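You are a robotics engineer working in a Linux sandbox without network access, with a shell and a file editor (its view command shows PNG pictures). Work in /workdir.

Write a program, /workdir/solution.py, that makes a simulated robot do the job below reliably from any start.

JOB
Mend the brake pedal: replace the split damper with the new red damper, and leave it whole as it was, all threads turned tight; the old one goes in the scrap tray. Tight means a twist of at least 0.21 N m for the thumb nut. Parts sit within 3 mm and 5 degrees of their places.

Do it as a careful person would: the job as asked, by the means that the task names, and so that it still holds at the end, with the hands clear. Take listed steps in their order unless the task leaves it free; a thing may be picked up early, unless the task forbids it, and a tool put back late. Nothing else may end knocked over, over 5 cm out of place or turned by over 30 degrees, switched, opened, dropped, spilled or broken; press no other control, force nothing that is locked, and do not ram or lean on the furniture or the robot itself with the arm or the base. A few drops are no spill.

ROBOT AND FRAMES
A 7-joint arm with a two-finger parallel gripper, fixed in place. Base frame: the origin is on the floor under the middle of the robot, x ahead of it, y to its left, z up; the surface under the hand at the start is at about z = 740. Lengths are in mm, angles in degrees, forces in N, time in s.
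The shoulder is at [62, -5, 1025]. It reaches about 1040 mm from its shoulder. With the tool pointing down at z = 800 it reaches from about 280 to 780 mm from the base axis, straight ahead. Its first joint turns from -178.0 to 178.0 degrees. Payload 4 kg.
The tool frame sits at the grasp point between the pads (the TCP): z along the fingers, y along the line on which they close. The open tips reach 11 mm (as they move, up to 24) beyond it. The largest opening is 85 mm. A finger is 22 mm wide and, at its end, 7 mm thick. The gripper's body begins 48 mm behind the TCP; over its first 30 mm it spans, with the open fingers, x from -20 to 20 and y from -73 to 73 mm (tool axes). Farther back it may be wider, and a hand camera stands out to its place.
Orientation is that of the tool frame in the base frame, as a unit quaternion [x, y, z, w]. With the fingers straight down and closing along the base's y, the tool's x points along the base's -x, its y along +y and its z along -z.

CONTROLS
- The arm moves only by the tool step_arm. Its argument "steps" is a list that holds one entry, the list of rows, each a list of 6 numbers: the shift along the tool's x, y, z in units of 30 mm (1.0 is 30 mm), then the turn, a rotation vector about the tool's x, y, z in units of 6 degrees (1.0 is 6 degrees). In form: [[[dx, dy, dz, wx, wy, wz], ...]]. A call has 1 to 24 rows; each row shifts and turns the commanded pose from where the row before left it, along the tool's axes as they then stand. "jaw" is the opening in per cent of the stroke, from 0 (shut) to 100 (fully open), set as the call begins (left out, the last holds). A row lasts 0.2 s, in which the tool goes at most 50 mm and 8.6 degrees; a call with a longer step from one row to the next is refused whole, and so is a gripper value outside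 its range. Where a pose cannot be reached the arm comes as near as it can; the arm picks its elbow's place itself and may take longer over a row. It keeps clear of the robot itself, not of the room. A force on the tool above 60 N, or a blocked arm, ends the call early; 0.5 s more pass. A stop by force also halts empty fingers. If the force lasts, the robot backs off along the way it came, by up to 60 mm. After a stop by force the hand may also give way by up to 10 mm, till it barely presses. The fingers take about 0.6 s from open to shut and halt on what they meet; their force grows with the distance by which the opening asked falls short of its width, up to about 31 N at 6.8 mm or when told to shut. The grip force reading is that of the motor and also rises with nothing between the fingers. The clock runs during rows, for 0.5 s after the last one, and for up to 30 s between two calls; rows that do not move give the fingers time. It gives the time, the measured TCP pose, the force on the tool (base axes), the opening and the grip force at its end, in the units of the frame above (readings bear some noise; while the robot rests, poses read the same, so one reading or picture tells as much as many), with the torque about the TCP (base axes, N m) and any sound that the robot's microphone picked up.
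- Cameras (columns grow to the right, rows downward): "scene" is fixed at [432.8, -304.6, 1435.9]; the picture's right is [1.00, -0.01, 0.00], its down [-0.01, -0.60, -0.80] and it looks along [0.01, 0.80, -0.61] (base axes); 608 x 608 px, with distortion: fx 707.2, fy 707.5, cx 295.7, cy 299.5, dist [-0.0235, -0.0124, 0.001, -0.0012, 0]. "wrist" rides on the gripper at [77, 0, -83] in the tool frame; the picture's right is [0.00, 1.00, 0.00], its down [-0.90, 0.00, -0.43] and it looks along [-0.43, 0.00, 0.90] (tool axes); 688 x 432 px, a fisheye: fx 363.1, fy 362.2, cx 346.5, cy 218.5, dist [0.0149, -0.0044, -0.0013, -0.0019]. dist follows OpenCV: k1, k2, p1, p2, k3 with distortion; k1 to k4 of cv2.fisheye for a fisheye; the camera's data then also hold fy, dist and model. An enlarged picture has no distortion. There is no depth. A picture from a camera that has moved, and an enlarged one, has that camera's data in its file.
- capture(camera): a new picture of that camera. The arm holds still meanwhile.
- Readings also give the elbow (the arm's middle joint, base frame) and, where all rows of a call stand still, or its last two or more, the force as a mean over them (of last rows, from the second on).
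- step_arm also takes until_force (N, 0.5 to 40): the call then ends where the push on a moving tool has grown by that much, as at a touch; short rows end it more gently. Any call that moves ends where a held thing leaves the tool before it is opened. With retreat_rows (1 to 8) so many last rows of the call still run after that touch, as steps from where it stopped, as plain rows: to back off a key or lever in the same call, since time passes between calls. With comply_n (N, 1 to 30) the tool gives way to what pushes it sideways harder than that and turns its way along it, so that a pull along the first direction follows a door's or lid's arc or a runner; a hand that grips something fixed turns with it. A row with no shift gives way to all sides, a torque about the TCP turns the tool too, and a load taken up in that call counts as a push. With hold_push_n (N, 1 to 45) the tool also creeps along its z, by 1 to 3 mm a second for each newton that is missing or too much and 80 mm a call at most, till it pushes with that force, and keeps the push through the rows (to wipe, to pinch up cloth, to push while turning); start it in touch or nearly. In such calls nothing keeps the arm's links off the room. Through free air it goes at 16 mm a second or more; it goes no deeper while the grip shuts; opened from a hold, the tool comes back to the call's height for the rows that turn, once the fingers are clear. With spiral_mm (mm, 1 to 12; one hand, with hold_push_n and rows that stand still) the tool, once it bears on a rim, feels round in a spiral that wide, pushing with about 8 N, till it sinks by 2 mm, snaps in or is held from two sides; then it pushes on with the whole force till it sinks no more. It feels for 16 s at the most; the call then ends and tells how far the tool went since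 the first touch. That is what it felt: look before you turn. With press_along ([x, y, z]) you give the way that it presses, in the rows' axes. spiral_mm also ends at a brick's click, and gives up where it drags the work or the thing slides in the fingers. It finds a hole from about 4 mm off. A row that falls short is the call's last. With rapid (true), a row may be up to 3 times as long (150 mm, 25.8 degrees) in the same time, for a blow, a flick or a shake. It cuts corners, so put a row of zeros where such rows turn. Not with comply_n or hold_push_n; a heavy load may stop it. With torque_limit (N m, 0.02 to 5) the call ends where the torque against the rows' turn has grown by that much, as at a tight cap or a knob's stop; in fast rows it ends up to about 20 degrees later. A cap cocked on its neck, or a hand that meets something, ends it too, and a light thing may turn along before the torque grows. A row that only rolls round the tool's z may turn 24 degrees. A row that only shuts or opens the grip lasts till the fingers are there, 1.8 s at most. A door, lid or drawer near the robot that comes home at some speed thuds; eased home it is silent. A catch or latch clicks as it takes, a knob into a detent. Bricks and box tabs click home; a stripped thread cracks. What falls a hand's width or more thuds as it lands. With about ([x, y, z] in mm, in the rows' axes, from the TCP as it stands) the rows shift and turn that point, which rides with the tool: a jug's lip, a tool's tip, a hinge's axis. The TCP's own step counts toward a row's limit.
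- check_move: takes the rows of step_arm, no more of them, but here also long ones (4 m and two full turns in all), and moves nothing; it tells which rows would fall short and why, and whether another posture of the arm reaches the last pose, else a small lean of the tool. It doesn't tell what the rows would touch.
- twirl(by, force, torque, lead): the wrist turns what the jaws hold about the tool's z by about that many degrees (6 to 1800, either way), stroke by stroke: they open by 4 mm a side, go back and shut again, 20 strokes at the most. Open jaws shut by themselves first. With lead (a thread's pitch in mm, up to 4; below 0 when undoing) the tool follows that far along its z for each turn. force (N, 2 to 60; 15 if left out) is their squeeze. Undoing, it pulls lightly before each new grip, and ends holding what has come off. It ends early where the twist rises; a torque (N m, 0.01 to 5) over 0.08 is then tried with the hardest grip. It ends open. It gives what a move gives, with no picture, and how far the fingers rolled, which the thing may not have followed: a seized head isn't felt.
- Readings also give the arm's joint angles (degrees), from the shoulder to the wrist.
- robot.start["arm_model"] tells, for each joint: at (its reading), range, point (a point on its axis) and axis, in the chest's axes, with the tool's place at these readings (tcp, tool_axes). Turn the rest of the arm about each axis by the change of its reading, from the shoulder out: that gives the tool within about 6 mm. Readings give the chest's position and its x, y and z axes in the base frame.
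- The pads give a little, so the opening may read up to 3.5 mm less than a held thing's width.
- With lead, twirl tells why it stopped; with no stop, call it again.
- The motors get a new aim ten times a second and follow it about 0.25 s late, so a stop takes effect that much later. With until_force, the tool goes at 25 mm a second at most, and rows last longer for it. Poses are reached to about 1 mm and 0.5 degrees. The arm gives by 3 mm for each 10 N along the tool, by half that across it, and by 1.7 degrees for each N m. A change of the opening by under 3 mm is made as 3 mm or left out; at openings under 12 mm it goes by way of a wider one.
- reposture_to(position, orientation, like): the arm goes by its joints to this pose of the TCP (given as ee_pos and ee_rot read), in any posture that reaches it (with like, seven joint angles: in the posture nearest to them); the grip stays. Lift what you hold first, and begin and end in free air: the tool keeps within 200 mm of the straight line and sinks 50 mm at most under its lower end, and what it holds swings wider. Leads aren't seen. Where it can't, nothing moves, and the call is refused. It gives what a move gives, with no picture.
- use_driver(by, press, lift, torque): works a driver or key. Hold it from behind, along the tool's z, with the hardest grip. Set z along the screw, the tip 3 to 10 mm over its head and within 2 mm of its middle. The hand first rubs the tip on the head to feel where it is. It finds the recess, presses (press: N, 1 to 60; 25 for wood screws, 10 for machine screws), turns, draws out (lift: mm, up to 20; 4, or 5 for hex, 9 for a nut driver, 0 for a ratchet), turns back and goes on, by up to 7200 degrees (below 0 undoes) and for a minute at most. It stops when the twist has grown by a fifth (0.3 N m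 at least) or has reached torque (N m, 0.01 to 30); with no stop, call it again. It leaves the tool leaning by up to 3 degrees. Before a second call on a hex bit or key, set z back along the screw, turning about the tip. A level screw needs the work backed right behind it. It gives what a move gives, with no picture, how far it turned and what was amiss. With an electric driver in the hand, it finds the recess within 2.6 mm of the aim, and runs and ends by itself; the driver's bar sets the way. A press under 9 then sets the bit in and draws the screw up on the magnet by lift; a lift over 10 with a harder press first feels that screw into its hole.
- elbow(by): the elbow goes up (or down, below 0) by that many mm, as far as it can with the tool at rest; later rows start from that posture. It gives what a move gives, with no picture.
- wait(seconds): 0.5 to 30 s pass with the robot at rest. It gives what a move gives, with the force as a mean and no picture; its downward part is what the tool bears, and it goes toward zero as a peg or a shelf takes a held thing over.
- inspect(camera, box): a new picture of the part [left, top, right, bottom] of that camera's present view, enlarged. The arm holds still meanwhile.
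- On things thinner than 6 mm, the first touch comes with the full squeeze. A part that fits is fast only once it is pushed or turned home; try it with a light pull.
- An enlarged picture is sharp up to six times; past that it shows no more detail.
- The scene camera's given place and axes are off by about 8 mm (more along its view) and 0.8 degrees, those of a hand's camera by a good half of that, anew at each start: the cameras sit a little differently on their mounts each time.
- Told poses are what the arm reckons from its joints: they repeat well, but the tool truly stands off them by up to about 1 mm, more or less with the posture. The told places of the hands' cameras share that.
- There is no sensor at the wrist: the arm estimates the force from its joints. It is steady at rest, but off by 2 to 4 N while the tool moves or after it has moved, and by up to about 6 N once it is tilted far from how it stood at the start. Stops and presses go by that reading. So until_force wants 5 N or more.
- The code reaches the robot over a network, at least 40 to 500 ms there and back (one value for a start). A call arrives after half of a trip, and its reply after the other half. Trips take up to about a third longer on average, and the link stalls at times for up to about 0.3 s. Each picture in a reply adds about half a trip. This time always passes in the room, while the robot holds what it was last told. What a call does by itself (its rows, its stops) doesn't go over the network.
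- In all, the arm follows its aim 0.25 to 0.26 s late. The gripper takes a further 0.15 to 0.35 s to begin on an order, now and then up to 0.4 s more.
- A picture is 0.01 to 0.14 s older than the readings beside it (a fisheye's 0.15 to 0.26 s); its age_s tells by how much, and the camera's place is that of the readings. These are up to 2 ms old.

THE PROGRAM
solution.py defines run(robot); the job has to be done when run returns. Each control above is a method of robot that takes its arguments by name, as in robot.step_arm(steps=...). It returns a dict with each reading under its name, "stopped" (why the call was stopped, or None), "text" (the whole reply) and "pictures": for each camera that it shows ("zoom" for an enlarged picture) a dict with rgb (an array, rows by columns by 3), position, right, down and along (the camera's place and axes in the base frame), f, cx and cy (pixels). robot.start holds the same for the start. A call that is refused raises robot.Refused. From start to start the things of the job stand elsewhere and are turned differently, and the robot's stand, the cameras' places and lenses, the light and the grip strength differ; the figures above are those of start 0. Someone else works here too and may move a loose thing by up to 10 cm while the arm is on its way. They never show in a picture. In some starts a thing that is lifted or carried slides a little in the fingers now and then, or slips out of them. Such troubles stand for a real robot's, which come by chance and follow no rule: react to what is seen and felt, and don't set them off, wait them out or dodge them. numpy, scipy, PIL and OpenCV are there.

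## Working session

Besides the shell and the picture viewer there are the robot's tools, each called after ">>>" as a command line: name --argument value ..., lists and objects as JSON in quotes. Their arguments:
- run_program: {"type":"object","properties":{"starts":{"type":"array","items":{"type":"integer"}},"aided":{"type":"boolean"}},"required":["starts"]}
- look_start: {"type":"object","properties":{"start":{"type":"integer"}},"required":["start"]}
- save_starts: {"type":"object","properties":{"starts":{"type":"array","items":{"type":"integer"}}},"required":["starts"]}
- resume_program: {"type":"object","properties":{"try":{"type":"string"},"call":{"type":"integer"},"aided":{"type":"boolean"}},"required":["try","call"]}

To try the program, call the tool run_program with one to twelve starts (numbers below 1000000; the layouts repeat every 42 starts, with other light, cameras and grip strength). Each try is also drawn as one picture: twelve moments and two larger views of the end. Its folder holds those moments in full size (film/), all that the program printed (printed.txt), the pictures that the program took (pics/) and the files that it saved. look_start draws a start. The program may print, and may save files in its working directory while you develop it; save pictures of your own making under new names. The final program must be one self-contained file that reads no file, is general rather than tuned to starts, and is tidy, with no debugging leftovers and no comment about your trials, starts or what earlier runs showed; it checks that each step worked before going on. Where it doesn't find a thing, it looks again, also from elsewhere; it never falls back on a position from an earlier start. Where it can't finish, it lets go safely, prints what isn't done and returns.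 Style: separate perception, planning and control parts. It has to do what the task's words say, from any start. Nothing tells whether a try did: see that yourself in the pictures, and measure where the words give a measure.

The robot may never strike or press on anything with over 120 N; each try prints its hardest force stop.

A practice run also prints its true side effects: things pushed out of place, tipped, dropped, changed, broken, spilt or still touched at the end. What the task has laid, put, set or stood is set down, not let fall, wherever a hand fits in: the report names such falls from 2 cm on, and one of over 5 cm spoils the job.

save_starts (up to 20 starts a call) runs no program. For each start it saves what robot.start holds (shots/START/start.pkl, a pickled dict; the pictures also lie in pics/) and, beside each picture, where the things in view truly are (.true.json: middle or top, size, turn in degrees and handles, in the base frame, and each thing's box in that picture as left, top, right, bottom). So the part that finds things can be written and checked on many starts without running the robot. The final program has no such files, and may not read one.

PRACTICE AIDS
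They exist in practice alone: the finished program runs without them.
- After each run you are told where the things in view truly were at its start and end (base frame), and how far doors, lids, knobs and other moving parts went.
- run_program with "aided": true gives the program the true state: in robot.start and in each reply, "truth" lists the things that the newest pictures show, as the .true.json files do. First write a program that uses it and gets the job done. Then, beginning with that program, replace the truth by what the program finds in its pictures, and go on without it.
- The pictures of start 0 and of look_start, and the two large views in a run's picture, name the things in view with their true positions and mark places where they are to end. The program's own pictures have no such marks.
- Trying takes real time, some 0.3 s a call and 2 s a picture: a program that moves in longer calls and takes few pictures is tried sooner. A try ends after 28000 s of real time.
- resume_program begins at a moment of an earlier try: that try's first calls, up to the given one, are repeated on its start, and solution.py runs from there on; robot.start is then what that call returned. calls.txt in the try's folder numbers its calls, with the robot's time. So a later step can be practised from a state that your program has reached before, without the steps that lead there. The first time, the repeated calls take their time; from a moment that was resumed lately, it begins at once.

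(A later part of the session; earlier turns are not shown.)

```bash
cd /workdir && cat src/d_perception.py
```

```text
# ======================================================================================
# Perception
# ======================================================================================

def ramp(values, zero_at, one_at):
    return np.clip((values - zero_at) / (one_at - zero_at), 0.0, 1.0)


def best_found(finds):
    """The best of several pairs of a thing and its score."""
    return max(finds, key=lambda found: found[1])


def neutral(red, blue):
    return ramp(np.hypot(red - 0.2, blue - 0.15), 0.19, 0.11)


# How much a tone is like each colour. A tone is log(R/G), log(B/G) and log(G), each
# less the table's value, which takes out the exposure and the colour cast.
COLOURS = {
    "table": lambda red, blue, light: ramp(np.hypot(red, blue), 0.17, 0.09),
    "black": lambda red, blue, light: neutral(red, blue) * ramp(light, -0.1, -0.35),
    "silver": lambda red, blue, light: neutral(red, blue) * ramp(light, -0.5, -0.25),
    "red": lambda red, blue, light: ramp(red, 0.55, 0.8) * ramp(blue, -0.5, -0.25),
    "brown": lambda red, blue, light: (ramp(red, 0.33, 0.48) * ramp(red, 1.0, 0.85)
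                                       * ramp(blue, -0.4, -0.2)),
    "yellow": lambda red, blue, light: ramp(blue, -0.15, -0.4),
    "blue": lambda red, blue, light: ramp(blue - red, 0.15, 0.4),
}


class Camera:
    """The fisheye on the hand, or its enlarged and undistorted view. The mount is its true
    shift and turn from the told pose, in the camera's own axes."""

    def __init__(self, data, mount=np.zeros(6)):
        told_axes = np.array([data["right"], data["down"], data["along"]], float)
        self.data = data
        self.eye = np.array(data["position"], float) + mount[:3] @ told_axes
        self.axes = Rotation.from_rotvec(mount[3:], degrees=True).as_matrix() @ told_axes

    def project(self, points):
        data = self.data
        local = (points - self.eye) @ self.axes.T
        if "dist" not in data:
            return local[..., :2] / local[..., 2:] * data["f"] + (data["cx"], data["cy"])
        off_axis = np.hypot(local[..., 0], local[..., 1]) + 1e-9
        angle = np.minimum(np.arctan2(off_axis, local[..., 2]), 1.35)
        bent = angle * np.polyval([*data["dist"][::-1], 1.0], angle ** 2)
        return (local[..., :2] * (bent / off_axis)[..., None] * (data["f"], data["fy"])
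                + (data["cx"], data["cy"]))

    def project_outline(self, points, strokes):
        """Pixels, unit normals and pixel lengths of short strokes through the points."""
        pixels = self.project(points)
        along = self.project(points + strokes) - pixels
        return pixels, unit(along)[..., ::-1] * (1, -1), np.linalg.norm(along, axis=-1)

    def pixel_size(self, point):
        return np.linalg.norm(point - self.eye) / self.data["f"]


def lookup(image, pixels):
    """The image's values at these pixels, interpolated; zero outside it."""
    flat = pixels.reshape(-1, 2).astype(np.float32)
    padded = np.pad(flat, ((0, 1024 - len(flat) % 1024), (0, 0))).reshape(-1, 1024, 2)
    values = cv2.remap(image, padded, None, cv2.INTER_LINEAR)
    return values.reshape(-1, *image.shape[2:])[:len(flat)].reshape(
        pixels.shape[:-1] + image.shape[2:])


class Picture:
    """A hand camera picture, and which of its pixels give a free view."""

    def __init__(self, data, mount=np.zeros(6)):
        self.camera = Camera(data, mount)
        self.smooth = cv2.GaussianBlur(np.asarray(data["rgb"], np.float32), (0, 0), 0.8)
        self.free = np.zeros(self.smooth.shape[:2], np.float32)
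        self.free[2:-2, 2:-2] = 1.0

    @cached_property
    def tones(self):
        red, green, blue = np.moveaxis(np.log(self.smooth + 6.0), -1, 0)
        tones = np.dstack([red - green, blue - green, green])
        greenish = tones[(np.maximum(red, blue) < green - 0.03) & (green > 4.0)]
        if len(greenish) == 0:
            return tones
        table = np.median(greenish, axis=0)
        nearest = np.argsort(level_distance(greenish, table))[:len(greenish) // 2 + 1]
        return tones - np.median(greenish[nearest], axis=0)

    @cached_property
    def shades(self):
        """The colour channels on a scale on which edges are about equally plain in
        light and in shade."""
        return np.sqrt(self.smooth / 255.0)

    def hide(self, points, margin=4):
        """Leaves out what the convex hull of these points covers."""
        hull = cv2.convexHull(np.round(self.camera.project(points)).astype(np.int32))
        cv2.fillConvexPoly(self.free, hull, 0.0)
        cv2.polylines(self.free, [hull], True, 0.0, 2 * margin)

    def sees(self, points):
        return lookup(self.free, self.camera.project(points)) > 0.99

    def likeness(self, colour, points):
        """How much the points look like that colour, from 0 to 1; 0 where hidden."""
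        pixels = self.camera.project(points)
        tones = np.moveaxis(lookup(self.tones, pixels), -1, 0)
        return COLOURS[colour](*tones) * lookup(self.free, pixels)

    def contrast(self, points, strokes, span):
        """The change of colour across each stroke, between the span (pixels) on one side
        and on the other; 0 where hidden."""
        pixels, normals, _ = self.camera.project_outline(points, strokes)
        change = (lookup(self.shades, pixels + span * normals)
                  - lookup(self.shades, pixels - span * normals))
        return np.linalg.norm(change, axis=-1) * (lookup(self.free, pixels) > 0.99)

    def edge_support(self, points, strokes, span):
        """The share of an outline, or of each of several, that lies on edges."""
        lengths = self.camera.project_outline(points, strokes)[2]
        change = self.contrast(points, strokes, span)
        return (change / (change + 0.05) * lengths).sum(axis=-1) / lengths.sum(axis=-1)

    def find_edges(self, pixels, normals, reach):
        """How far along each normal the plainest edge lies, and how far to trust it."""
        step = 0.5
        offsets = np.arange(-reach - 1.0, reach + 1.01, step)
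        profile = lookup(self.shades, pixels[:, None] + offsets[:, None] * normals[:, None])
        slopes = np.linalg.norm(profile[:, 2:] - profile[:, :-2], axis=-1)
        nearness = 1.0 - 0.4 * (offsets[2:-2] / reach) ** 2
        best = (slopes[:, 1:-1] * nearness).argmax(axis=1) + 1
        before, peak, after = (slopes[np.arange(len(best)), best + k] for k in (-1, 0, 1))
        between = np.clip((after - before) / (2 * (2 * peak - before - after) + 1e-9), -1, 1)
        trust = peak / (peak + 0.03) * (lookup(self.free, pixels) > 0.99)
        return offsets[best + 1] + step * between, trust


def fit_outline(picture, outline, values, reach):
    """Adjusts the values (in mm or degrees) until outline(values), a pair of points and
    strokes, lies on the picture's edges. They start within reach (pixels) of them."""
    values = np.array(values, float)
    for share in (1.0, 0.6, 0.35):
        points, strokes = outline(values)
        pixels, normals, lengths = picture.camera.project_outline(points, strokes)
        offsets, trust = picture.find_edges(pixels, normals, max(1.5, round(share * reach)))
        trust = trust * lengths / lengths.mean()
        slopes = np.stack([((picture.camera.project(outline(values + 0.01 * nudge)[0])
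                             - pixels) * normals).sum(axis=1) / 0.01
                           for nudge in np.eye(len(values))], axis=1)
        trust[np.abs(slopes).max(axis=1) > 50.0] = 0.0      # the point changed rims
        weights = trust
        for _ in range(6):
            normal_matrix = slopes.T @ (weights[:, None] * slopes) + 0.02 * np.eye(len(values))
            change = np.linalg.solve(normal_matrix, slopes.T @ (weights * offsets))
            weights = trust / (1.0 + ((offsets - slopes @ change) / 0.7) ** 2)
        values += change
    return values


def ring_outline(part, centres, axis, eye, count=32):
    """The silhouette of a part at one centre or at several, as points and strokes."""
    centres = centres[..., None, :]
    across = unit(np.cross(axis, (0.6, 0.0, 0.8) if abs(axis[2]) > 0.7 else UP))
    spokes = circle(1.0, count) @ np.array([across, np.cross(axis, across), axis])
    sight = centres - eye
    near_end = -np.sign(sight @ axis)
    ends = np.where((spokes * sight).sum(axis=-1) > -part.radius, near_end, -near_end)
    rims = centres + part.radius * spokes + ends[..., None] * part.height / 2 * axis
    sides = np.repeat([-1.0, 1.0], 4)[:, None] * unit(np.cross(axis, sight))
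    stations = np.tile([-0.36, -0.12, 0.12, 0.36], 2)[:, None] * part.height * axis
    flanks = centres + part.radius * sides + stations
    strokes = np.concatenate([np.cross(axis, spokes) * np.pi * part.diameter / count,
                              np.tile(axis * part.height / 4, (8, 1))])
    return np.concatenate([rims, flanks], axis=-2), strokes


def circle_outline(centres, radius, count=24):
    spokes = circle(radius, count)
    return centres[..., None, :] + spokes, np.cross(UP, spokes) * 2 * np.pi / count


def box_outline(placement, box, eye):
    """The silhouette of a box that stands on the table, as points and strokes."""
    x_from, x_to, y_from, y_to, top_z = box
    corners = placement.to_room([(x_from, y_from, 0), (x_to, y_from, 0),
                                 (x_to, y_to, 0), (x_from, y_to, 0)])
    points, strokes = [], []
    for start, end in zip(corners, np.roll(corners, -1, axis=0)):
        faces_eye = np.cross(end - start, UP) @ (eye - start) > 0
        shares = np.linspace(0.08, 0.92, 14)[:, None]
        points.append(start + shares * (end - start) + (TABLE_Z if faces_eye else top_z) * UP)
        strokes.append(np.tile((end - start) / 14, (14, 1)))
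    return np.concatenate(points), np.concatenate(strokes)


def border(box, margin, z):
    """Points round the ground plan of a box, by the margin outside it."""
    x_from, x_to, y_from, y_to, _ = box
    return np.concatenate([
        lattice(np.linspace(x_from + 15, x_to - 15, 5), (y_from - margin, y_to + margin), z),
        lattice((x_from - margin, x_to + margin), (y_from + 15, y_to - 15), z)])


# Patterns: the colours that points of a thing, in its own frame, should show.
PEDAL_PATTERN = (("black", border(PEDAL_PLATE, -8, PLATE_Z)),
                 ("table", border(PEDAL_PLATE, 12, TABLE_Z)),
                 ("silver", np.array([(-150 - 10 * k, 0, TABLE_Z + 52 + 8 * k)
                                      for k in range(8)], float)))
TRAY_PATTERN = (("red", border(TRAY_BODY, -7, TRAY_RIM_Z - 8)),
                ("red", lattice((-30, 0, 30), (-25, 25), TRAY_FLOOR_Z)),
                ("table", border(TRAY_BODY, 12, TRAY_RIM_Z - 12)))


def find_box(picture, pattern, box, turns, centre, reach):
    """The placement near the centre that best shows the pattern, fitted to the box's
    edges, with its score from 0 to 1."""
    def scores(origins, turn):
        return np.prod([picture.likeness(colour, origins[:, None] + turned(points, turn))
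                        .mean(axis=1) for colour, points in pattern], axis=0) ** (1 / 3)

    def best_of(origins_at, turns):
        options = [(scores(origins_at(turn), turn), turn) for turn in turns]
        values, turn = max(options, key=lambda option: option[0].max())
        return origins_at(turn)[values.argmax()], turn

    middles = places_around(at_height(centre, 0.0), reach, 10.0)
    patches = middles[:, None] + circle(22.0, 6) + PLATE_Z * UP
    middles = middles[picture.likeness(pattern[0][0], patches).mean(axis=1) > 0.45]
    if len(middles) == 0:
        return None, 0.0
    middle_in_box = np.array([(box[0] + box[1]) / 2, 0.0, 0.0])
    origin, turn = best_of(lambda turn: middles - turned(middle_in_box, turn), turns)
    origin, turn = best_of(lambda _: places_around(origin, 12.0, 3.0),
                           turn + np.arange(-6.0, 6.1, 1.5))

    def placed(values):
        return Placement(at_height(values, 0.0), values[2])

    eye = picture.camera.eye
    placement = placed(fit_outline(picture, lambda values: box_outline(placed(values), box, eye),
                                   [*origin[:2], turn],
                                   7.0 / picture.camera.pixel_size(at_height(origin, TABLE_Z))))
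    return placement, float(scores(placement.origin[None], placement.turn)[0])


def find_pedal(picture, centre, reach):
    return find_box(picture, PEDAL_PATTERN, PEDAL_PLATE, np.arange(0, 360, 7.5), centre, reach)


def find_tray(picture, centre, reach):
    return find_box(picture, TRAY_PATTERN, TRAY_BODY, np.arange(0, 180, 10.0), centre, reach)


def chamfer_edges(tips):
    """The outlines of the two edges of the chamfer round the rod's tip."""
    return (circle_outline(tips, ROD_RADIUS - ROD_CHAMFER),
            circle_outline(tips - ROD_CHAMFER * UP, ROD_RADIUS))


def find_rod_tip(close_up, near, reach):
    """The rod's tip near that place, told by its chamfer; None if it is not seen."""
    pixel_size = close_up.camera.pixel_size(at_height(near, ROD_TIP_Z))

    def scores(tips, span):
        shares = [ramp(close_up.contrast(*edge, span / pixel_size), 0.02, 0.06).mean(axis=-1)
                  for edge in chamfer_edges(tips)]
        return np.sqrt(shares[0] * shares[1])

    def outline(values):
        return [np.concatenate(pair) for pair in zip(*chamfer_edges(at_height(values, ROD_TIP_Z)))]

    tips = places_around(at_height(near, ROD_TIP_Z), reach, 0.35)
    fits = np.array([at_height(fit_outline(close_up, outline, tip[:2], 0.4 / pixel_size), ROD_TIP_Z)
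                     for tip in tips[np.argsort(scores(tips, 0.3))[-6:]]])
    tip, score = best_found(zip(fits, scores(fits, 0.15)))
    return tip if score > 0.68 else None


def calibrate_mount(sightings, tip_guess):
    """The camera's mount and the rod tip's place that best explain the tip's pixels.
    The sightings are pairs of a picture's data and a pixel. Also gives the misses."""
    def misses(values):
        tip = at_height(values[6:], ROD_TIP_Z)
        return np.array([Camera(data, values[:6]).project(tip) - pixel
                         for data, pixel in sightings])

    def residuals(values):
        return np.concatenate([misses(values).ravel() / 0.5,
                               values[:6] / (3.0, 3.0, 7.0, 0.35, 0.35, 0.35)])

    values = least_squares(residuals, [*np.zeros(6), *tip_guess[:2]],
                           loss="soft_l1", f_scale=2.0).x
    return values[:6], at_height(values[6:], ROD_TIP_Z), np.linalg.norm(misses(values), axis=1)


def ring_scores(picture, part, centres, axis, span):
    """How well the part, at each of the centres, explains the picture (0 to 1)."""
    points, strokes = ring_outline(part, centres, axis, picture.camera.eye)
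    inside = points + 0.15 * (centres[:, None] - points)
    return (picture.likeness(part.colour, inside).mean(axis=1)
            * picture.edge_support(points, strokes, span))


def loose_scores(picture, part, centres, axis, span):
    """Like ring_scores, with further marks of a loose part: a standing one shows a dark
    bore, and a lying one stands out from what is round it."""
    if abs(axis[2]) > 0.7:
        tops = centres[:, None] + part.height / 2 * UP
        face, bore = (lookup(picture.tones, picture.camera.project(tops + circle(radius, 8)))[..., 2]
                      for radius in (0.65 * part.radius, 1.2))
        marks = 0.5 + 0.5 * ramp(np.sort(face, axis=1)[:, 1] - bore.mean(axis=1), 0.02, 0.25)
    else:
        points, _ = ring_outline(part, centres, axis, picture.camera.eye)
        outside = points + 0.25 * (points - centres[:, None])
        marks = 1.0 - 0.6 * picture.likeness(part.colour, outside).mean(axis=1)
    return marks * ring_scores(picture, part, centres, axis, span)


def find_part(picture, part, feet, step):
    """The part, standing or lying on one of these places (a lattice of that step), with
    its score from 0 to 1."""
    patches = feet[:, None] + circle(0.8 * part.radius, 8) + part.height / 2 * UP
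    feet = feet[picture.likeness(part.colour, patches).mean(axis=1) > 0.15]
    if len(feet) == 0:
        return None, 0.0
    span = max(1.5, 0.8 * step / picture.camera.pixel_size(feet.mean(axis=0)))

    def best_with(axis):
        centres = feet + Ring(part, UP, axis).half_height * UP
        scores = loose_scores(picture, part, centres, axis, span)
        return Ring(part, centres[scores.argmax()], axis), scores.max()

    lying, _ = best_found(best_with(direction(turn)) for turn in np.arange(0.0, 180.0, 15.0))
    fits = [fit_ring(picture, ring, span + 1.5) for ring in (best_with(UP)[0], lying)]
    return best_found((ring, loose_scores(picture, part, ring.centre[None], ring.axis, 1.2)[0])
                      for ring in fits)


def refind_ring(picture, ring, reach):
    """The ring, looked for within reach of its place and at its height, with its score."""
    centres = places_around(ring.centre, reach, 2.0 * picture.camera.pixel_size(ring.centre))
    scores = ring_scores(picture, ring.part, centres, ring.axis, 2.0)
    ring = fit_ring(picture, replace(ring, centre=centres[scores.argmax()]), 3.0)
    return ring, ring_scores(picture, ring.part, ring.centre[None], ring.axis, 1.2)[0]


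def find_held(picture, ring):
    """Like refind_ring, but what the fingers hide doesn't count against the score."""
    ring, score = refind_ring(picture, ring, 6.0)
    points, _ = ring_outline(ring.part, ring.centre, ring.axis, picture.camera.eye)
    return ring, score / max(0.4, picture.sees(points[:-8]).mean())


def fit_ring(picture, ring, reach):
    """The ring, shifted and turned at its height to lie on the picture's edges."""
    def moved(values):
        return Ring(ring.part, ring.centre + at_height(values, 0.0), turned(ring.axis, values[2]))

    def outline(values):
        trial = moved(values)
        return ring_outline(ring.part, trial.centre, trial.axis, picture.camera.eye)

    return moved(fit_outline(picture, outline, np.zeros(3), reach))
```

```bash
cd /workdir && cat src/e_planning.py
```

```text
# ======================================================================================
# Planning
# ======================================================================================

SHOULDER = np.array([60.0, 0.0, 1025.0])
UPPER_ARM, FOREARM = 421.0, 314.0
TRAVEL_Z = ROD_TIP_Z + 49.0      # TCP height at which hand and part pass over the pedal
RING_TILT = 40.0                 # lets the rod pass the palm, and the camera see down the bore
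HOVER = 70.0                     # height above a grip from which it is aimed


def within_reach(pose):
    """Whether the arm, with its elbow about upward, takes this pose with room to spare
    in its joints and without stretching its wrist straight."""
    wrist = pose.to_room(WRIST_IN_TOOL) - SHOULDER
    span = np.linalg.norm(wrist)
    if not 265.0 < span < UPPER_ARM + FOREARM - 4.0:
        return False
    outward = wrist / span
    upward = unit(UP - outward[2] * outward)
    along = (UPPER_ARM ** 2 - FOREARM ** 2 + span ** 2) / (2 * span)
    swivels = direction(np.array([0.0, -25.0, 25.0]))[:, :2] @ [upward, np.cross(outward, upward)]
    forearms = unit(wrist - along * outward - np.sqrt(UPPER_ARM ** 2 - along ** 2) * swivels)
    _, jaw_line, fingers = pose.axes.T
    bend = np.degrees(np.arccos(forearms[0] @ fingers))
    rolls = np.degrees(np.arccos(unit(np.cross(fingers, forearms)) @ jaw_line))
    return 14.0 < bend < 112.0 and rolls.min() < 163.0 and abs(pose.swing) + abs(pose.tilt) < 165.0


def is_workable(pose):
    """Whether the hand can come straight down to the pose from travel height."""
    return within_reach(pose) and within_reach(pose.at_height(TRAVEL_Z))


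def easy_heading(place):
    """The heading that keeps a tilted hand clear of the robot's body and its wrist bent."""
    return azimuth_of(place) + np.interp(level_distance(place), (350.0, 520.0), (95.0, 65.0))


def awkwardness(place, heading, tilt):
    """By how many degrees a heading departs from the easy one or from its mirror image."""
    swing = nearest_turn(heading + (180.0 if tilt < 0 else 0.0) - azimuth_of(place), 0.0)
    return abs(abs(swing) - easy_heading(place) + azimuth_of(place)) + (25.0 if swing < 0 else 0.0)


def handy_headings(place, tilt):
    headings = easy_heading(place) + np.arange(-180.0, 180.0, 15.0)
    return sorted(headings, key=lambda heading: awkwardness(place, heading, tilt))[:9]


def survey_view(azimuth, radius=480.0):
    return pose_placing(CAMERA_IN_TOOL, radius * direction(azimuth) + (TABLE_Z + 450.0) * UP,
                        azimuth, 30.0)


def survey_views(facing):
    """Views from high up that together cover the table; the first three cover most."""
    return ([survey_view(facing + turn) for turn in (-35.0, 0.0, 35.0, 70.0)]
            + [survey_view(facing + turn, 600.0) for turn in (35.0, 0.0, -35.0)]
            + [survey_view(facing - 70.0)])


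def calibration_views(tip):
    """Views of the rod's tip from several sides, heights and places in the picture."""
    outward = azimuth_of(tip)
    upright = [Pose(tip + turned(offset, outward), swing, 0.0)
               for swing, offset in ((-80, (-15, 0, 50)), (0, (-15, 0, 50)), (0, (-70, 60, 90)),
                                     (90, (-70, -45, 70)), (90, (-15, 0, 50)))]
    tilted = [pose_placing(CAMERA_IN_TOOL, tip + height * UP, easy_heading(tip), RING_TILT)
              for height in (260.0, 165.0)]
    return [pose for pose in upright + tilted if within_reach(pose)]


@dataclass(frozen=True, eq=False)
class Hold:
    """How a part sits between the fingers: the ring in the tool frame, its width between
    the pads, and the tilt of the hand at which it is to be set down."""
    ring: Ring
    width: float
    resting_tilt: float

    @property
    def part(self):
        return self.ring.part

    def ring_at(self, pose):
        return Ring(self.part, pose.to_room(self.ring.centre), pose.axes @ self.ring.axis)

    def resting_on(self, foot, heading):
        """The pose at which the part rests with its foot on that place."""
        at_origin = self.ring_at(Pose(np.zeros(3), heading, self.resting_tilt))
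        return pose_at(foot - at_origin.foot, heading, self.resting_tilt)

    def found_at(self, centre, pose):
        """This hold, with the part where it was seen at that pose, midway between the pads."""
        in_tool = (centre - pose.position) @ pose.axes * (1.0, 0.0, 1.0)
        return replace(self, ring=replace(self.ring, centre=in_tool))


@dataclass(frozen=True, eq=False)
class Grip:
    """A way to take a part: the pose, the opening to come down with, and the hold."""
    pose: Pose
    opening: float
    hold: Hold

    @property
    def suits_rod(self):
        return (self.hold.ring_at(self.pose).upright
                and self.pose.tilt == rod_tilt(self.hold.part))


def rod_tilt(part):
    return 0.0 if part is NUT else RING_TILT


def make_grip(ring, heading, tilt, spare=22.0):
    """The grip on a ring that keeps the pads just off what it rests on. A lying ring
    taken with a tilt is held so that it stands once the hand has tipped by 90 degrees."""
    part, axes = ring.part, tool_axes(heading, tilt)
    by_its_ends = abs(ring.axis @ axes[:, 1]) > 0.7
    width = part.height if by_its_ends else part.diameter
    side = -1.0 if tilt < 0 else 1.0
    ahead = side * direction(heading)
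    low_corner = np.array([-side * PAD_HALF_WIDTH, 0.0, fingertip_reach(width)])
    slope = np.radians(abs(tilt))
    lift = 0.13 * part.height if ring.upright else 2.0
    if tilt == 0:
        behind = PAD_HALF_WIDTH
    elif ring.upright:
        behind = min(PAD_HALF_WIDTH, min(lift, 2.5) / np.tan(slope))
    else:
        behind = 2 * PAD_HALF_WIDTH * np.cos(slope) + 2.5 - part.height / 2
    pose = pose_placing(low_corner, ring.foot - behind * ahead + lift * UP, heading, tilt)
    in_tool = Ring(part, (ring.centre - pose.position) @ axes, ring.axis @ axes)
    resting_tilt = tilt if ring.upright or tilt == 0 else tilt - side * 90.0
    return Grip(pose, width + spare, Hold(in_tool, width, resting_tilt))


class GroundMap:
    """Where bare table has been seen, on a lattice round the robot."""
    STEP, EXTENT = 5.0, 1200.0

    def __init__(self):
        ticks = np.arange(-self.EXTENT, self.EXTENT + 1, self.STEP)
        self.points = lattice(ticks, ticks, TABLE_Z).reshape(len(ticks), len(ticks), 3)
        self.seen_bare = np.zeros(self.points.shape[:2], bool)
        self.room = self.edge_gap = np.zeros(self.seen_bare.shape, np.float32)
        self.tall_gap = self.room + self.EXTENT

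    def add(self, picture):
        near = level_distance(self.points, picture.camera.eye) < 700.0
        self.seen_bare[near] |= picture.likeness("table", self.points[near]) > 0.5

    def forget(self, centre, reach):
        self.seen_bare[level_distance(self.points, centre) < reach] = False

    def digest(self, known_blocks):
        """Works out the room round each cell, and how far it is from the table's edge and
        from tall things. Whatever is large and neither bare nor known counts as tall."""
        def disc(diameter):
            return cv2.getStructuringElement(cv2.MORPH_ELLIPSE, (int(diameter / self.STEP),) * 2)

        def distance_from(cells):
            return cv2.distanceTransform(np.uint8(cells == 0), cv2.DIST_L2, 5) * self.STEP

        bare = cv2.morphologyEx(np.uint8(self.seen_bare), cv2.MORPH_CLOSE, disc(15))
        _, labels, stats, _ = cv2.connectedComponentsWithStats(
            cv2.morphologyEx(bare, cv2.MORPH_OPEN, disc(15)))
        bare = np.uint8(labels == 1 + stats[1:, cv2.CC_STAT_AREA].argmax())
        table = cv2.fillConvexPoly(np.zeros_like(bare), cv2.convexHull(cv2.findNonZero(bare)), 1)
        known = np.any([block.gap_in_plan(self.points) < 25.0 for block in known_blocks], axis=0)
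        tall = cv2.morphologyEx(np.uint8((table > bare) & ~known), cv2.MORPH_OPEN, disc(45))
        self.room = distance_from(bare == 0)
        self.edge_gap = distance_from((table == 0) & ~known)
        self.tall_gap = distance_from(tall)

    def read(self, layer, points):
        return lookup(layer, (points[..., 1::-1] + self.EXTENT) / self.STEP)


class Bench:
    """What is known of the table and the things on it."""

    def __init__(self):
        self.ground = GroundMap()
        self.pedal = None
        self.tray = None
        self.stack = [SPLIT_DAMPER, *UPPER_RINGS, NUT]      # on the rod, from the bottom up
        self.loose = {}                                     # part -> its ring, where last seen

    @property
    def rod_tip(self):
        return at_height(self.pedal.origin, ROD_TIP_Z)

    def seat(self, level):
        """The place of the foot of the part at that level of the stack."""
        return at_height(self.pedal.origin, SEAT_Z + sum(p.height for p in self.stack[:level]))

    def fixed_blocks(self):
        blocks = [self.pedal.block(*box) for box in PEDAL_BOXES]
        return blocks + [self.tray.block(*box) for box in TRAY_BOXES if self.tray]

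    def blocks(self, without):
        """Everything solid but that part."""
        blocks = self.fixed_blocks() + [Block(self.rod_tip, 0.0, 0.0, 0.0, BORE_RADIUS)]
        if self.stack:
            blocks.append(Block(self.seat(len(self.stack)), 0.0, 0.0, 0.0, 16.0))
        return blocks + [ring.block() for part, ring in self.loose.items() if part is not without]

    def move_rod_to(self, tip):
        self.pedal = replace(self.pedal, origin=at_height(tip, 0.0))

    def in_tray(self, ring):
        return self.tray.block(*TRAY_BODY).gap_in_plan(ring.centre) < -10.0

    def stands_clear(self, ring):
        return ring.upright and all(block.gap_in_plan(ring.centre) > 40.0
                                    for block in self.blocks(ring.part))

    def put_on_rod(self, part):
        self.loose.pop(part, None)
        self.stack.append(part)

    def headroom(self, pose):
        """The least gap between the open hand and the tall things."""
        points = pose.to_room(hand_points(FULL_OPENING))
        return np.maximum(self.ground.read(self.ground.tall_gap, points),
                          points[:, 2] - TALL_Z).min()

    def clearance(self, pose, opening, ring):
        """The least gap between the hand and what rises above the ring's foot."""
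        points = pose.to_room(hand_points(opening))
        return min(self.headroom(pose), *(block.gap(points).min() for block in self.blocks(ring.part)
                                          if block.top[2] > ring.foot[2] + 2.0))

    def resting_places(self, part, centre, reach, step):
        """Lattice points near the centre on which the part might have come to rest."""
        feet = places_around(at_height(centre, TABLE_Z), reach, step)
        feet = feet[self.ground.read(self.ground.edge_gap, feet) > 0]
        feet[self.pedal.block(*PEDAL_PLATE).gap_in_plan(feet) < 0, 2] = PLATE_Z
        if self.tray:
            feet[self.tray.block(*TRAY_BODY).gap_in_plan(feet) < 0, 2] = TRAY_FLOOR_Z
        for block in self.blocks(part):
            feet = feet[(block.gap_in_plan(feet) > 4.0) | (block.top[2] < feet[:, 2] + 2.0)]
        return feet


def plan_route(bench, start, goal):
    """The poses that lead from one pose at travel height or above to another: straight
    there if that is clear and within reach, else by way of the robot's side or higher up."""
    def detour(inward, upward, tilt_share):
        return [Pose(pose.position - inward * direction(azimuth_of(pose.position)) + upward * UP,
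                     pose.swing, tilt_share * pose.tilt) for pose in (start, goal)] + [goal]

    def faults(route):
        poses = [a.toward(b, share) for a, b in zip([start] + route, route)
                 for share in np.arange(0.1, 1.0, 0.1)]
        return sum(3 * (bench.headroom(pose) < 20.0) + (not within_reach(pose)) for pose in poses)

    if faults([goal]) == 0:
        return [goal]
    detours = [detour(inward, upward, tilt_share) for upward in (0.0, 110.0)
               for inward in (0.0, 80.0, 160.0) for tilt_share in (1.0, 0.0)]
    return min([[goal]] + detours, key=faults)


def overhead_view(bench, place, offset=0.0, z=TRAVEL_Z):
    """A pose from which the camera looks straight down on the place, or on a point by the
    offset short of it, so that a held part doesn't hide it."""
    for height in (z, TALL_Z + 60.0):
        for heading in handy_headings(place, RING_TILT):
            view = pose_placing(CAMERA_IN_TOOL, place - offset * direction(heading), heading,
                                RING_TILT).at_height(height)
            if within_reach(view) and bench.headroom(view) > 20.0:
                return view
    return survey_view(azimuth_of(place))


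def plan_grip(bench, ring):
    """The best grip on a loose ring, or None. Best is one that suits the rod, or that
    lets a lying ring be stood up; the others only serve to fetch it into the open."""
    if ring.upright:
        ways = [(easy_heading(ring.centre) + turn, tilt) for turn in np.arange(-180.0, 180.0, 6.0)
                for tilt in (RING_TILT, 25.0, 12.0, 0.0)]
    else:
        ways = [(azimuth_of(ring.axis) + turn, tilt) for turn in (0.0, 180.0)
                for tilt in (50.0, -40.0, 0.0)]
        ways += [(azimuth_of(ring.axis) + turn, 0.0) for turn in (90.0, 270.0)]

    def effort(heading, tilt, spare):
        direct = tilt == rod_tilt(ring.part) if ring.upright else tilt != 0
        return awkwardness(ring.centre, heading, tilt) + (0.0 if direct else 150.0) - spare

    best, least_cost = None, np.inf
    for way in sorted(((*way, spare) for way in ways for spare in (22.0, 12.0, 7.0)),
                      key=lambda way: effort(*way)):
        if effort(*way) > least_cost:
            break
        grip = make_grip(ring, *way)
        if is_workable(grip.pose):
            gap = bench.clearance(grip.pose, grip.opening, ring)
            cost = effort(*way) + 40.0 * max(0.0, 7.0 - gap)
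            if gap > 1.0 and cost < least_cost:
                best, least_cost = grip, cost
    return best


def resting_pose(bench, hold, foot):
    """The easiest pose, or None, at which the held part rests on that place with the
    hand well clear of everything."""
    for heading in handy_headings(foot, hold.resting_tilt):
        pose = hold.resting_on(foot, heading)
        if is_workable(pose) and bench.clearance(pose, hold.width + 22.0, hold.ring_at(pose)) > 8.0:
            return pose
    return None


def rod_grip(bench, part, lift):
    """The grip on a part of the stack, higher than its place by the lift, or None."""
    ring = standing(part, bench.seat(bench.stack.index(part)) + lift * UP)
    for heading in handy_headings(ring.centre, rod_tilt(part)):
        grip = make_grip(ring, heading, rod_tilt(part))
        if is_workable(grip.pose) and bench.clearance(grip.pose, grip.opening, ring) > 5.0:
            return grip
    return None


def scrap_pose(bench, hold):
    """The pose that sets the held part down as near the tray's middle as may be, or None."""
    feet = places_around(at_height(bench.tray.origin, TRAY_FLOOR_Z), 25.0, 12.0)
    poses = (resting_pose(bench, hold, foot)
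             for foot in feet[np.argsort(level_distance(feet, bench.tray.origin))])
    return next(filter(None, poses), None)


def parking_pose(bench, hold):
    """The handiest open place on the table from which the held part is easy to take again,
    and the pose that sets it down there; both None if there is none."""
    spots = places_around(at_height(bench.rod_tip, TABLE_Z), 450.0, 20.0)
    ground, radius = bench.ground, level_distance(spots)
    gaps = np.min([block.gap_in_plan(spots) for block in bench.blocks(hold.part)], axis=0)
    edge_gaps = ground.read(ground.edge_gap, spots)
    usable = ((gaps > 55.0) & (ground.read(ground.room, spots) > 40.0) & (edge_gaps > 60.0)
              & (ground.read(ground.tall_gap, spots) > 70.0) & (radius > 330.0) & (radius < 680.0))
    costs = (level_distance(spots, bench.rod_tip) + 2.0 * np.maximum(0.0, 130.0 - edge_gaps)
             + 2.0 * np.maximum(0.0, np.abs(radius - 510.0) - 110.0))
    for spot in spots[usable][np.argsort(costs[usable])]:
        ring = standing(hold.part, spot)
        grip = make_grip(ring, easy_heading(spot), rod_tilt(hold.part))
        if is_workable(grip.pose) and bench.clearance(grip.pose, grip.opening, ring) > 15.0:
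            pose = resting_pose(bench, hold, spot)
            if pose:
                return spot, pose
    return None, None
```

```bash
cd /workdir && cat src/f_control.py src/g_scout.py
```

```text
# ======================================================================================
# Control
# ======================================================================================

ROW_SHIFT, ROW_TURN, ROWS_PER_CALL = 30.0, 6.0, 24
STILL_ROW = [0.0] * 6
SLOW, BRISK = 1.5, 5.0           # row lengths for moves that may end in a touch


class Unfinished(Exception):
    """The job cannot be taken any further."""


class Setback(Exception):
    """A step has gone wrong, and may be tried again."""


class Arm:
    """Moves the arm by poses, works the gripper and takes the hand camera's pictures.

    Rows start from the commanded pose, which no reading gives. So the arm keeps its own
    account of it, the aim, and draws that toward the measured pose after free moves."""

    def __init__(self, robot, bench):
        self.robot, self.bench = robot, bench
        self.reading = robot.start
        self.mount = np.zeros(6)
        self.hold = None
        self._aim_at_measured()

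    @property
    def position(self):
        return np.array(self.reading["ee_pos"], float)

    @property
    def axes(self):
        return Rotation.from_quat(self.reading["ee_rot"]).as_matrix()

    @property
    def opening(self):
        return float(self.reading["gripper_width"])

    @property
    def measured_pose(self):
        return pose_at(self.position, self.pose.heading, self.pose.tilt, self.pose.swing)

    def _aim_at_measured(self):
        self.aim_position, self.aim_axes = self.position, self.axes
        x, y, z = self.aim_axes.T
        ahead = unit(np.cross(UP, y))
        joints = self.reading["joint angles"]
        swing = joints[0] - joints[2] - joints[4] + joints[6] - azimuth_of(self.position)
        self.pose = pose_at(self.position, azimuth_of(ahead),
                            np.degrees(np.arctan2(z @ ahead, x @ ahead)),
                            np.clip(swing, -120.0, 120.0))

    def _blend_aim(self):
        self.aim_position = self.aim_position + 0.5 * (self.position - self.aim_position)
        miss = Rotation.from_matrix(self.aim_axes.T @ self.axes).as_rotvec()
        self.aim_axes = self.aim_axes @ Rotation.from_rotvec(0.3 * miss).as_matrix()

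    def _call(self, control, **arguments):
        try:
            self.reading = control(**arguments)
        except self.robot.Refused as refusal:
            self._aim_at_measured()
            raise Setback(f"a move was refused ({refusal})") from refusal
        return self.reading["stopped"] or ""

    def _step(self, rows, **options):
        stop = self._call(self.robot.step_arm, steps=[rows], **options)
        if self.hold and "left the tool" in stop:
            self._aim_at_measured()
            self.give_up_hold()
        return stop

    def _row_to(self, pose):
        """The row that takes the aim to the pose; the aim moves on."""
        shift = (pose.position - self.aim_position) @ self.aim_axes
        turn = Rotation.from_matrix(self.aim_axes.T @ pose.axes).as_rotvec(degrees=True)
        self.aim_position, self.aim_axes, self.pose = pose.position, pose.axes, pose
        return [*map(float, shift / ROW_SHIFT), *map(float, turn / ROW_TURN)]

    def _follow(self, path, **options):
        """Runs along the poses; gives why it stopped short, if it did."""
        for first in range(0, len(path), ROWS_PER_CALL):
            leg = path[first:first + ROWS_PER_CALL]
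            stop = self._step([self._row_to(pose) for pose in leg], **options)
            if stop:
                return stop
            if np.linalg.norm(self.position - leg[-1].position) > 8.0:
                return "the arm fell short"
        return ""

    def move(self, goal, opening=None):
        """Moves through free air, starting and ending softly; gives whether it arrived."""
        start = self.pose
        fine = [start.toward(goal, share) for share in np.linspace(0.0, 1.0, 9)]
        length = sum(np.linalg.norm(b.position - a.position) for a, b in zip(fine, fine[1:]))
        turn = np.hypot(goal.heading - start.heading, goal.tilt - start.tilt)
        shares = np.linspace(0.0, 1.0, 3 + int(max(length / 28.0, turn / 5.2)))[1:]
        path = [start.toward(goal, share) for share in shares ** 2 * (3 - 2 * shares)]
        options = {} if opening is None else {"jaw": jaw_setting(opening)}
        if self._follow(path + [goal], **options):
            self._aim_at_measured()
            return False
        self._blend_aim()
        return True

    def feel_to(self, z, force, row_length):
        """Moves straight up or down to that height, unless the push on the tool grows by
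        the force first; gives whether it did."""
        start = self.pose
        count = 1 + int(abs(z - start.position[2]) / row_length)
        heights = np.linspace(start.position[2], z, count + 1)[1:]
        stop = self._follow([start.at_height(h) for h in heights], until_force=force)
        if "row's line" in stop:
            self.pose = start.at_height(self.position[2])
            self.aim_position = self.pose.position
        elif stop:
            self._aim_at_measured()
        return bool(stop)

    def lower_to(self, z):
        """Lowers the hand until what it holds bears on something, which it should at that
        height; gives how far above the height it ends."""
        if self.pose.position[2] > z + 20.0:
            self.feel_to(z + 15.0, 8.0, BRISK)
        for force in (6.0, 9.0):
            self.feel_to(z - 4.0, force, SLOW)
            if self.position[2] < z + 2.0:
                break
        if self.pose.position[2] < self.position[2] - 1.0:
            self.move(self.pose.at_height(self.position[2]))
        return self.position[2] - z

    def rise(self):
        if self.pose.position[2] < TRAVEL_Z - 1.0 and not self.move(self.pose.at_height(TRAVEL_Z)):
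            raise Setback("the arm could not be raised")

    def travel(self, goal, opening=None):
        """Goes up to travel height, across, and down to the goal; goes straight to a goal
        that is right above or below. The opening is taken up on the way."""
        route = [goal]
        if (level_distance(goal.position, self.pose.position) > 10.0
                or np.hypot(goal.swing - self.pose.swing, goal.tilt - self.pose.tilt) > 8.0):
            self.rise()
            above = goal.at_height(max(goal.position[2], TRAVEL_Z))
            route = plan_route(self.bench, self.pose, above)
            route += [goal] if goal.position[2] < TRAVEL_Z - 0.1 else []
        for pose in route:
            if not self.move(pose, opening):
                self.rise()
                self.reposture(survey_view(azimuth_of(self.position)))
                raise Setback("the arm was held up on its way")

    def reposture(self, goal):
        """Goes to the goal by its joints, into the posture with the elbow up."""
        self._call(self.robot.reposture_to, position=goal.position.tolist(),
                   orientation=Rotation.from_matrix(goal.axes).as_quat().tolist(),
                   like=[azimuth_of(goal.position), 15.0, 0.0, 95.0, 0.0, 60.0, float(goal.swing)])
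        self._aim_at_measured()

    def raise_elbow(self):
        if abs(self.reading["joint angles"][2]) > 30.0:
            self._call(self.robot.elbow, by=300.0)
            self._aim_at_measured()

    def set_opening(self, opening):
        self._step([STILL_ROW], jaw=jaw_setting(opening))
        self._step([STILL_ROW])

    def grip(self, hold):
        """Closes on a part, on rubber only so far that it stays round; gives whether the
        fingers have stopped at the part's width."""
        self.set_opening(hold.width - 1.7 if hold.part.rubber else 0.0)
        caught = abs(self.opening - hold.width) < 2.2 and self.reading["grasp_force"] > 1.0
        self.hold = hold if caught else None
        return caught

    def release(self, opening):
        self.hold = None
        self.set_opening(opening)

    def give_up_hold(self):
        """Takes note that the held part has slipped out, and that it fell about here."""
        hold = self.hold
        self.bench.loose[hold.part] = standing(hold.part, at_height(self.position, TABLE_Z))
        self.release(hold.width + 7.0)
        raise Setback(f"the {hold.part.name} slipped out of the fingers")

    def twirl(self, by, torque):
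        """Turns the nut under the fingers; gives how far, and why it stopped."""
        stop = self._call(self.robot.twirl, by=by, force=20.0, torque=torque,
                          lead=float(np.copysign(THREAD_PITCH, by)))
        self._aim_at_measured()
        return abs(self.reading["fingers rolled"]), stop

    def look(self):
        """A picture from the hand camera, with the fingers left out."""
        picture = Picture(self.robot.capture(camera="wrist")["pictures"]["wrist"], self.mount)
        for piece in finger_pieces(min(self.opening, FULL_OPENING)):
            picture.hide(self.position + piece @ self.axes.T)
        return picture

    def look_closer(self, picture, place, reach):
        """An enlarged picture of what lies within reach of a place in the present one."""
        size = np.array(picture.free.shape[::-1])
        half = min(reach / picture.camera.pixel_size(place), size.min() / 2)
        middle = np.clip(picture.camera.project(place), half, size - half)
        box = [int(edge) for edge in (*(middle - half), *(middle + half))]
        return Picture(self.robot.inspect(camera="wrist", box=box)["pictures"]["zoom"], self.mount)


def jaw_setting(opening):
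    """The gripper's order, in per cent, for an opening in mm."""
    return float(np.clip(100.0 * (opening - 0.3) / FULL_OPENING, 0.0, 100.0))


# ======================================================================================
# Looking for things
# ======================================================================================

BOX_SCORE = 0.68                 # least scores at which the pedal or the tray counts as found,
SURE_SCORE = 0.57                # a ring is beyond doubt,
FAIR_SCORE = 0.38                # and a ring is likely
STRAY = 130.0                    # how far from its last place a thing is looked for first


class Scout:
    """Takes the hand camera to where it is needed and keeps the bench up to date."""

    def __init__(self, arm, bench, scene_camera):
        self.arm, self.bench = arm, bench
        eye, sight = np.array(scene_camera["position"]), np.array(scene_camera["along"])
        self.facing = azimuth_of(eye + sight * (TABLE_Z - eye[2]) / sight[2])

    def look_from(self, view, opening=FULL_OPENING):
        self.arm.travel(view, None if self.arm.hold else opening)
        picture = self.arm.look()
        self.bench.ground.add(picture)
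        return picture

    def scan_from(self, view, opening=FULL_OPENING):
        """A picture of the table, with the rod and the rings on it left out."""
        picture, bench = self.look_from(view, opening), self.bench
        foot, top = bench.seat(0), bench.seat(len(bench.stack))
        picture.hide(np.concatenate([foot + circle(15.0, 12), top + circle(15.0, 12)]), margin=1)
        return picture

    def update_ground(self):
        self.bench.ground.digest(self.bench.fixed_blocks())

    def survey(self):
        """Finds the pedal, calibrates the camera on it, maps the table and finds the rest."""
        arm, bench = self.arm, self.bench
        bench.ground = GroundMap()
        first_view = survey_views(self.facing)[0].raised(50.0)
        arm.move(arm.pose.at_height(first_view.position[2]), FULL_OPENING)
        arm.reposture(first_view)
        overviews = self.find_pedal(survey_views(self.facing), least_views=3)
        self.update_ground()
        close_ups = self.calibrate()
        bench.ground = GroundMap()
        for picture in overviews + close_ups:
            picture.camera = Camera(picture.camera.data, arm.mount)
            bench.ground.add(picture)
        pedal, _ = best_found(find_pedal(picture, bench.rod_tip, 150.0) for picture in overviews)
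        bench.pedal = replace(bench.pedal, turn=pedal.turn)
        bench.tray, _ = best_found(find_tray(picture, picture.camera.eye, 550.0)
                                   for picture in overviews)
        self.update_ground()
        self.locate_tray()
        red, _ = best_found(self.find(picture, RED_DAMPER, picture.camera.eye, 550.0)
                            for picture in overviews)
        if red:
            bench.loose[RED_DAMPER] = red
        self.locate(RED_DAMPER)

    def find_pedal(self, views, least_views=1):
        """Looks from the views until the pedal is found; gives the pictures."""
        pictures, finds = [], []
        for view in views:
            pictures.append(self.look_from(view))
            finds.append(find_pedal(pictures[-1], pictures[-1].camera.eye, 550.0))
            pedal, score = best_found(finds)
            if score > BOX_SCORE and len(pictures) >= least_views:
                self.bench.pedal = pedal
                return pictures
        raise Unfinished("the pedal was not found")

    def calibrate(self):
        """Works out the camera's mount, and the rod's place, from views of the rod's tip;
        gives the pictures."""
        bench = self.bench
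        pictures, sightings = [], []
        for view in calibration_views(bench.rod_tip):
            pictures.append(self.look_from(view))
            camera, tip = pictures[-1].camera, self.find_tip(pictures[-1], 25.0)
            if tip is not None:
                sightings.append((camera.data, camera.project(tip)))
        while len(sightings) >= 4:
            mount, tip, misses = calibrate_mount(sightings, bench.rod_tip)
            if misses.max() < 2.0:
                self.arm.mount = mount
                bench.move_rod_to(tip)
                return pictures
            del sightings[misses.argmax()]
        raise Setback("the rod's tip was not seen plainly enough to calibrate the camera")

    def find_tip(self, picture, reach):
        near = self.bench.rod_tip
        return find_rod_tip(self.arm.look_closer(picture, near, reach + 8.0), near, reach)

    def sight_rod(self, view, opening=FULL_OPENING):
        """Corrects the rod's place from that view, or else from above; gives the picture.
        If the rod is not there, looks for the pedal afresh."""
        bench = self.bench
        for view, reach in ((view, 8.0), (overhead_view(bench, bench.rod_tip, 45.0), 20.0)):
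            picture = self.look_from(view, opening)
            tip = self.find_tip(picture, reach)
            if tip is not None:
                bench.move_rod_to(tip)
                return picture
        self.find_pedal([survey_view(azimuth_of(bench.rod_tip)), *survey_views(self.facing)])
        self.update_ground()
        raise Setback("the rod was not where it had been")

    def misfit(self, part, level):
        """How far from its place at that level of the stack the part seems to sit, seen
        aslant so that its height counts too; infinite if it is not there."""
        bench = self.bench
        picture = self.look_from(overhead_view(bench, bench.rod_tip, 80.0))
        tip = self.find_tip(picture, 8.0)
        expected = standing(part, at_height(bench.rod_tip if tip is None else tip,
                                            bench.seat(level)[2]))
        seen, score = refind_ring(picture, expected, 7.0)
        return level_distance(seen.centre, expected.centre) if score > FAIR_SCORE else np.inf

    def check_hold(self, picture):
        """Finds the held part between the fingers; gives whether it still sits as it was
        taken, and takes over a small shift."""
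        arm = self.arm
        expected = arm.hold.ring_at(arm.measured_pose)
        seen, score = find_held(picture, expected)
        if arm.opening < arm.hold.width - 4.0 or score < 0.1:
            arm.give_up_hold()
        sits_true = score > 0.3 and level_distance(seen.centre, expected.centre) < 2.5
        if sits_true:
            arm.hold = arm.hold.found_at(seen.centre, arm.measured_pose)
        return sits_true

    def is_bare(self, spot):
        """Whether there is still room for a part and the fingers at the spot."""
        picture = self.scan_from(overhead_view(self.bench, spot, 100.0))
        if picture.likeness("table", places_around(spot, 40.0, 4.0)).mean() > 0.95:
            return True
        self.bench.ground.forget(spot, 40.0)
        self.follow_strays(picture)
        self.update_ground()
        return False

    def find(self, picture, part, centre, reach):
        step = max(1.5, 3.5 * picture.camera.pixel_size(at_height(centre, TABLE_Z)))
        return find_part(picture, part, self.bench.resting_places(part, centre, reach, step), step)

    def follow_strays(self, picture):
        """Takes note of loose things that the picture shows to have been moved."""
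        bench = self.bench
        tray, score = find_tray(picture, bench.tray.origin, STRAY)
        if score > BOX_SCORE:
            bench.tray = tray
        for part, ring in list(bench.loose.items()):
            if picture.likeness("table", ring.centre + circle(6.0, 6)).mean() > 0.5:
                moved, score = self.find(picture, part, ring.centre, STRAY)
                if score > SURE_SCORE:
                    bench.loose[part] = moved

    def locate_tray(self):
        bench = self.bench
        views = survey_views(self.facing)
        if bench.tray:
            views.insert(0, overhead_view(bench, bench.tray.origin, 150.0, TRAVEL_Z + 100.0))
        for view in views:
            picture = self.scan_from(view)
            tray, score = find_tray(picture, picture.camera.eye, 550.0)
            if score > BOX_SCORE:
                bench.tray = tray
                self.update_ground()
                return
        raise Unfinished("the scrap tray was not found")

    def locate(self, part):
        """A loose part as it stands or lies now, from a look straight down on it."""
        finds = [(None, 0.0)]
        for place in self.leads(part):
            picture = self.scan_from(overhead_view(self.bench, place, 20.0))
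            self.follow_strays(picture)
            finds += [self.find(picture, part, place, reach) for reach in (12.0, STRAY)]
            if best_found(finds)[1] > SURE_SCORE:
                break
        ring, score = best_found(finds)
        if score < FAIR_SCORE:
            raise Unfinished(f"the {part.name} was not found")
        self.bench.loose[part] = ring
        self.update_ground()
        return ring

    def leads(self, part):
        """Places where the part may be: where it was last, then wherever a search round
        that place and over the whole table shows its like."""
        views = survey_views(self.facing)
        if part in self.bench.loose:
            last_place = self.bench.loose[part].centre
            yield last_place
            views = [overhead_view(self.bench, last_place + offset, 50.0, TRAVEL_Z + 60.0)
                     for offset in circle(STRAY, 4)] + views
        for view in views:
            picture = self.scan_from(view)
            ring, score = self.find(picture, part, picture.camera.eye, 450.0)
            if score > FAIR_SCORE:
                yield ring.centre
```

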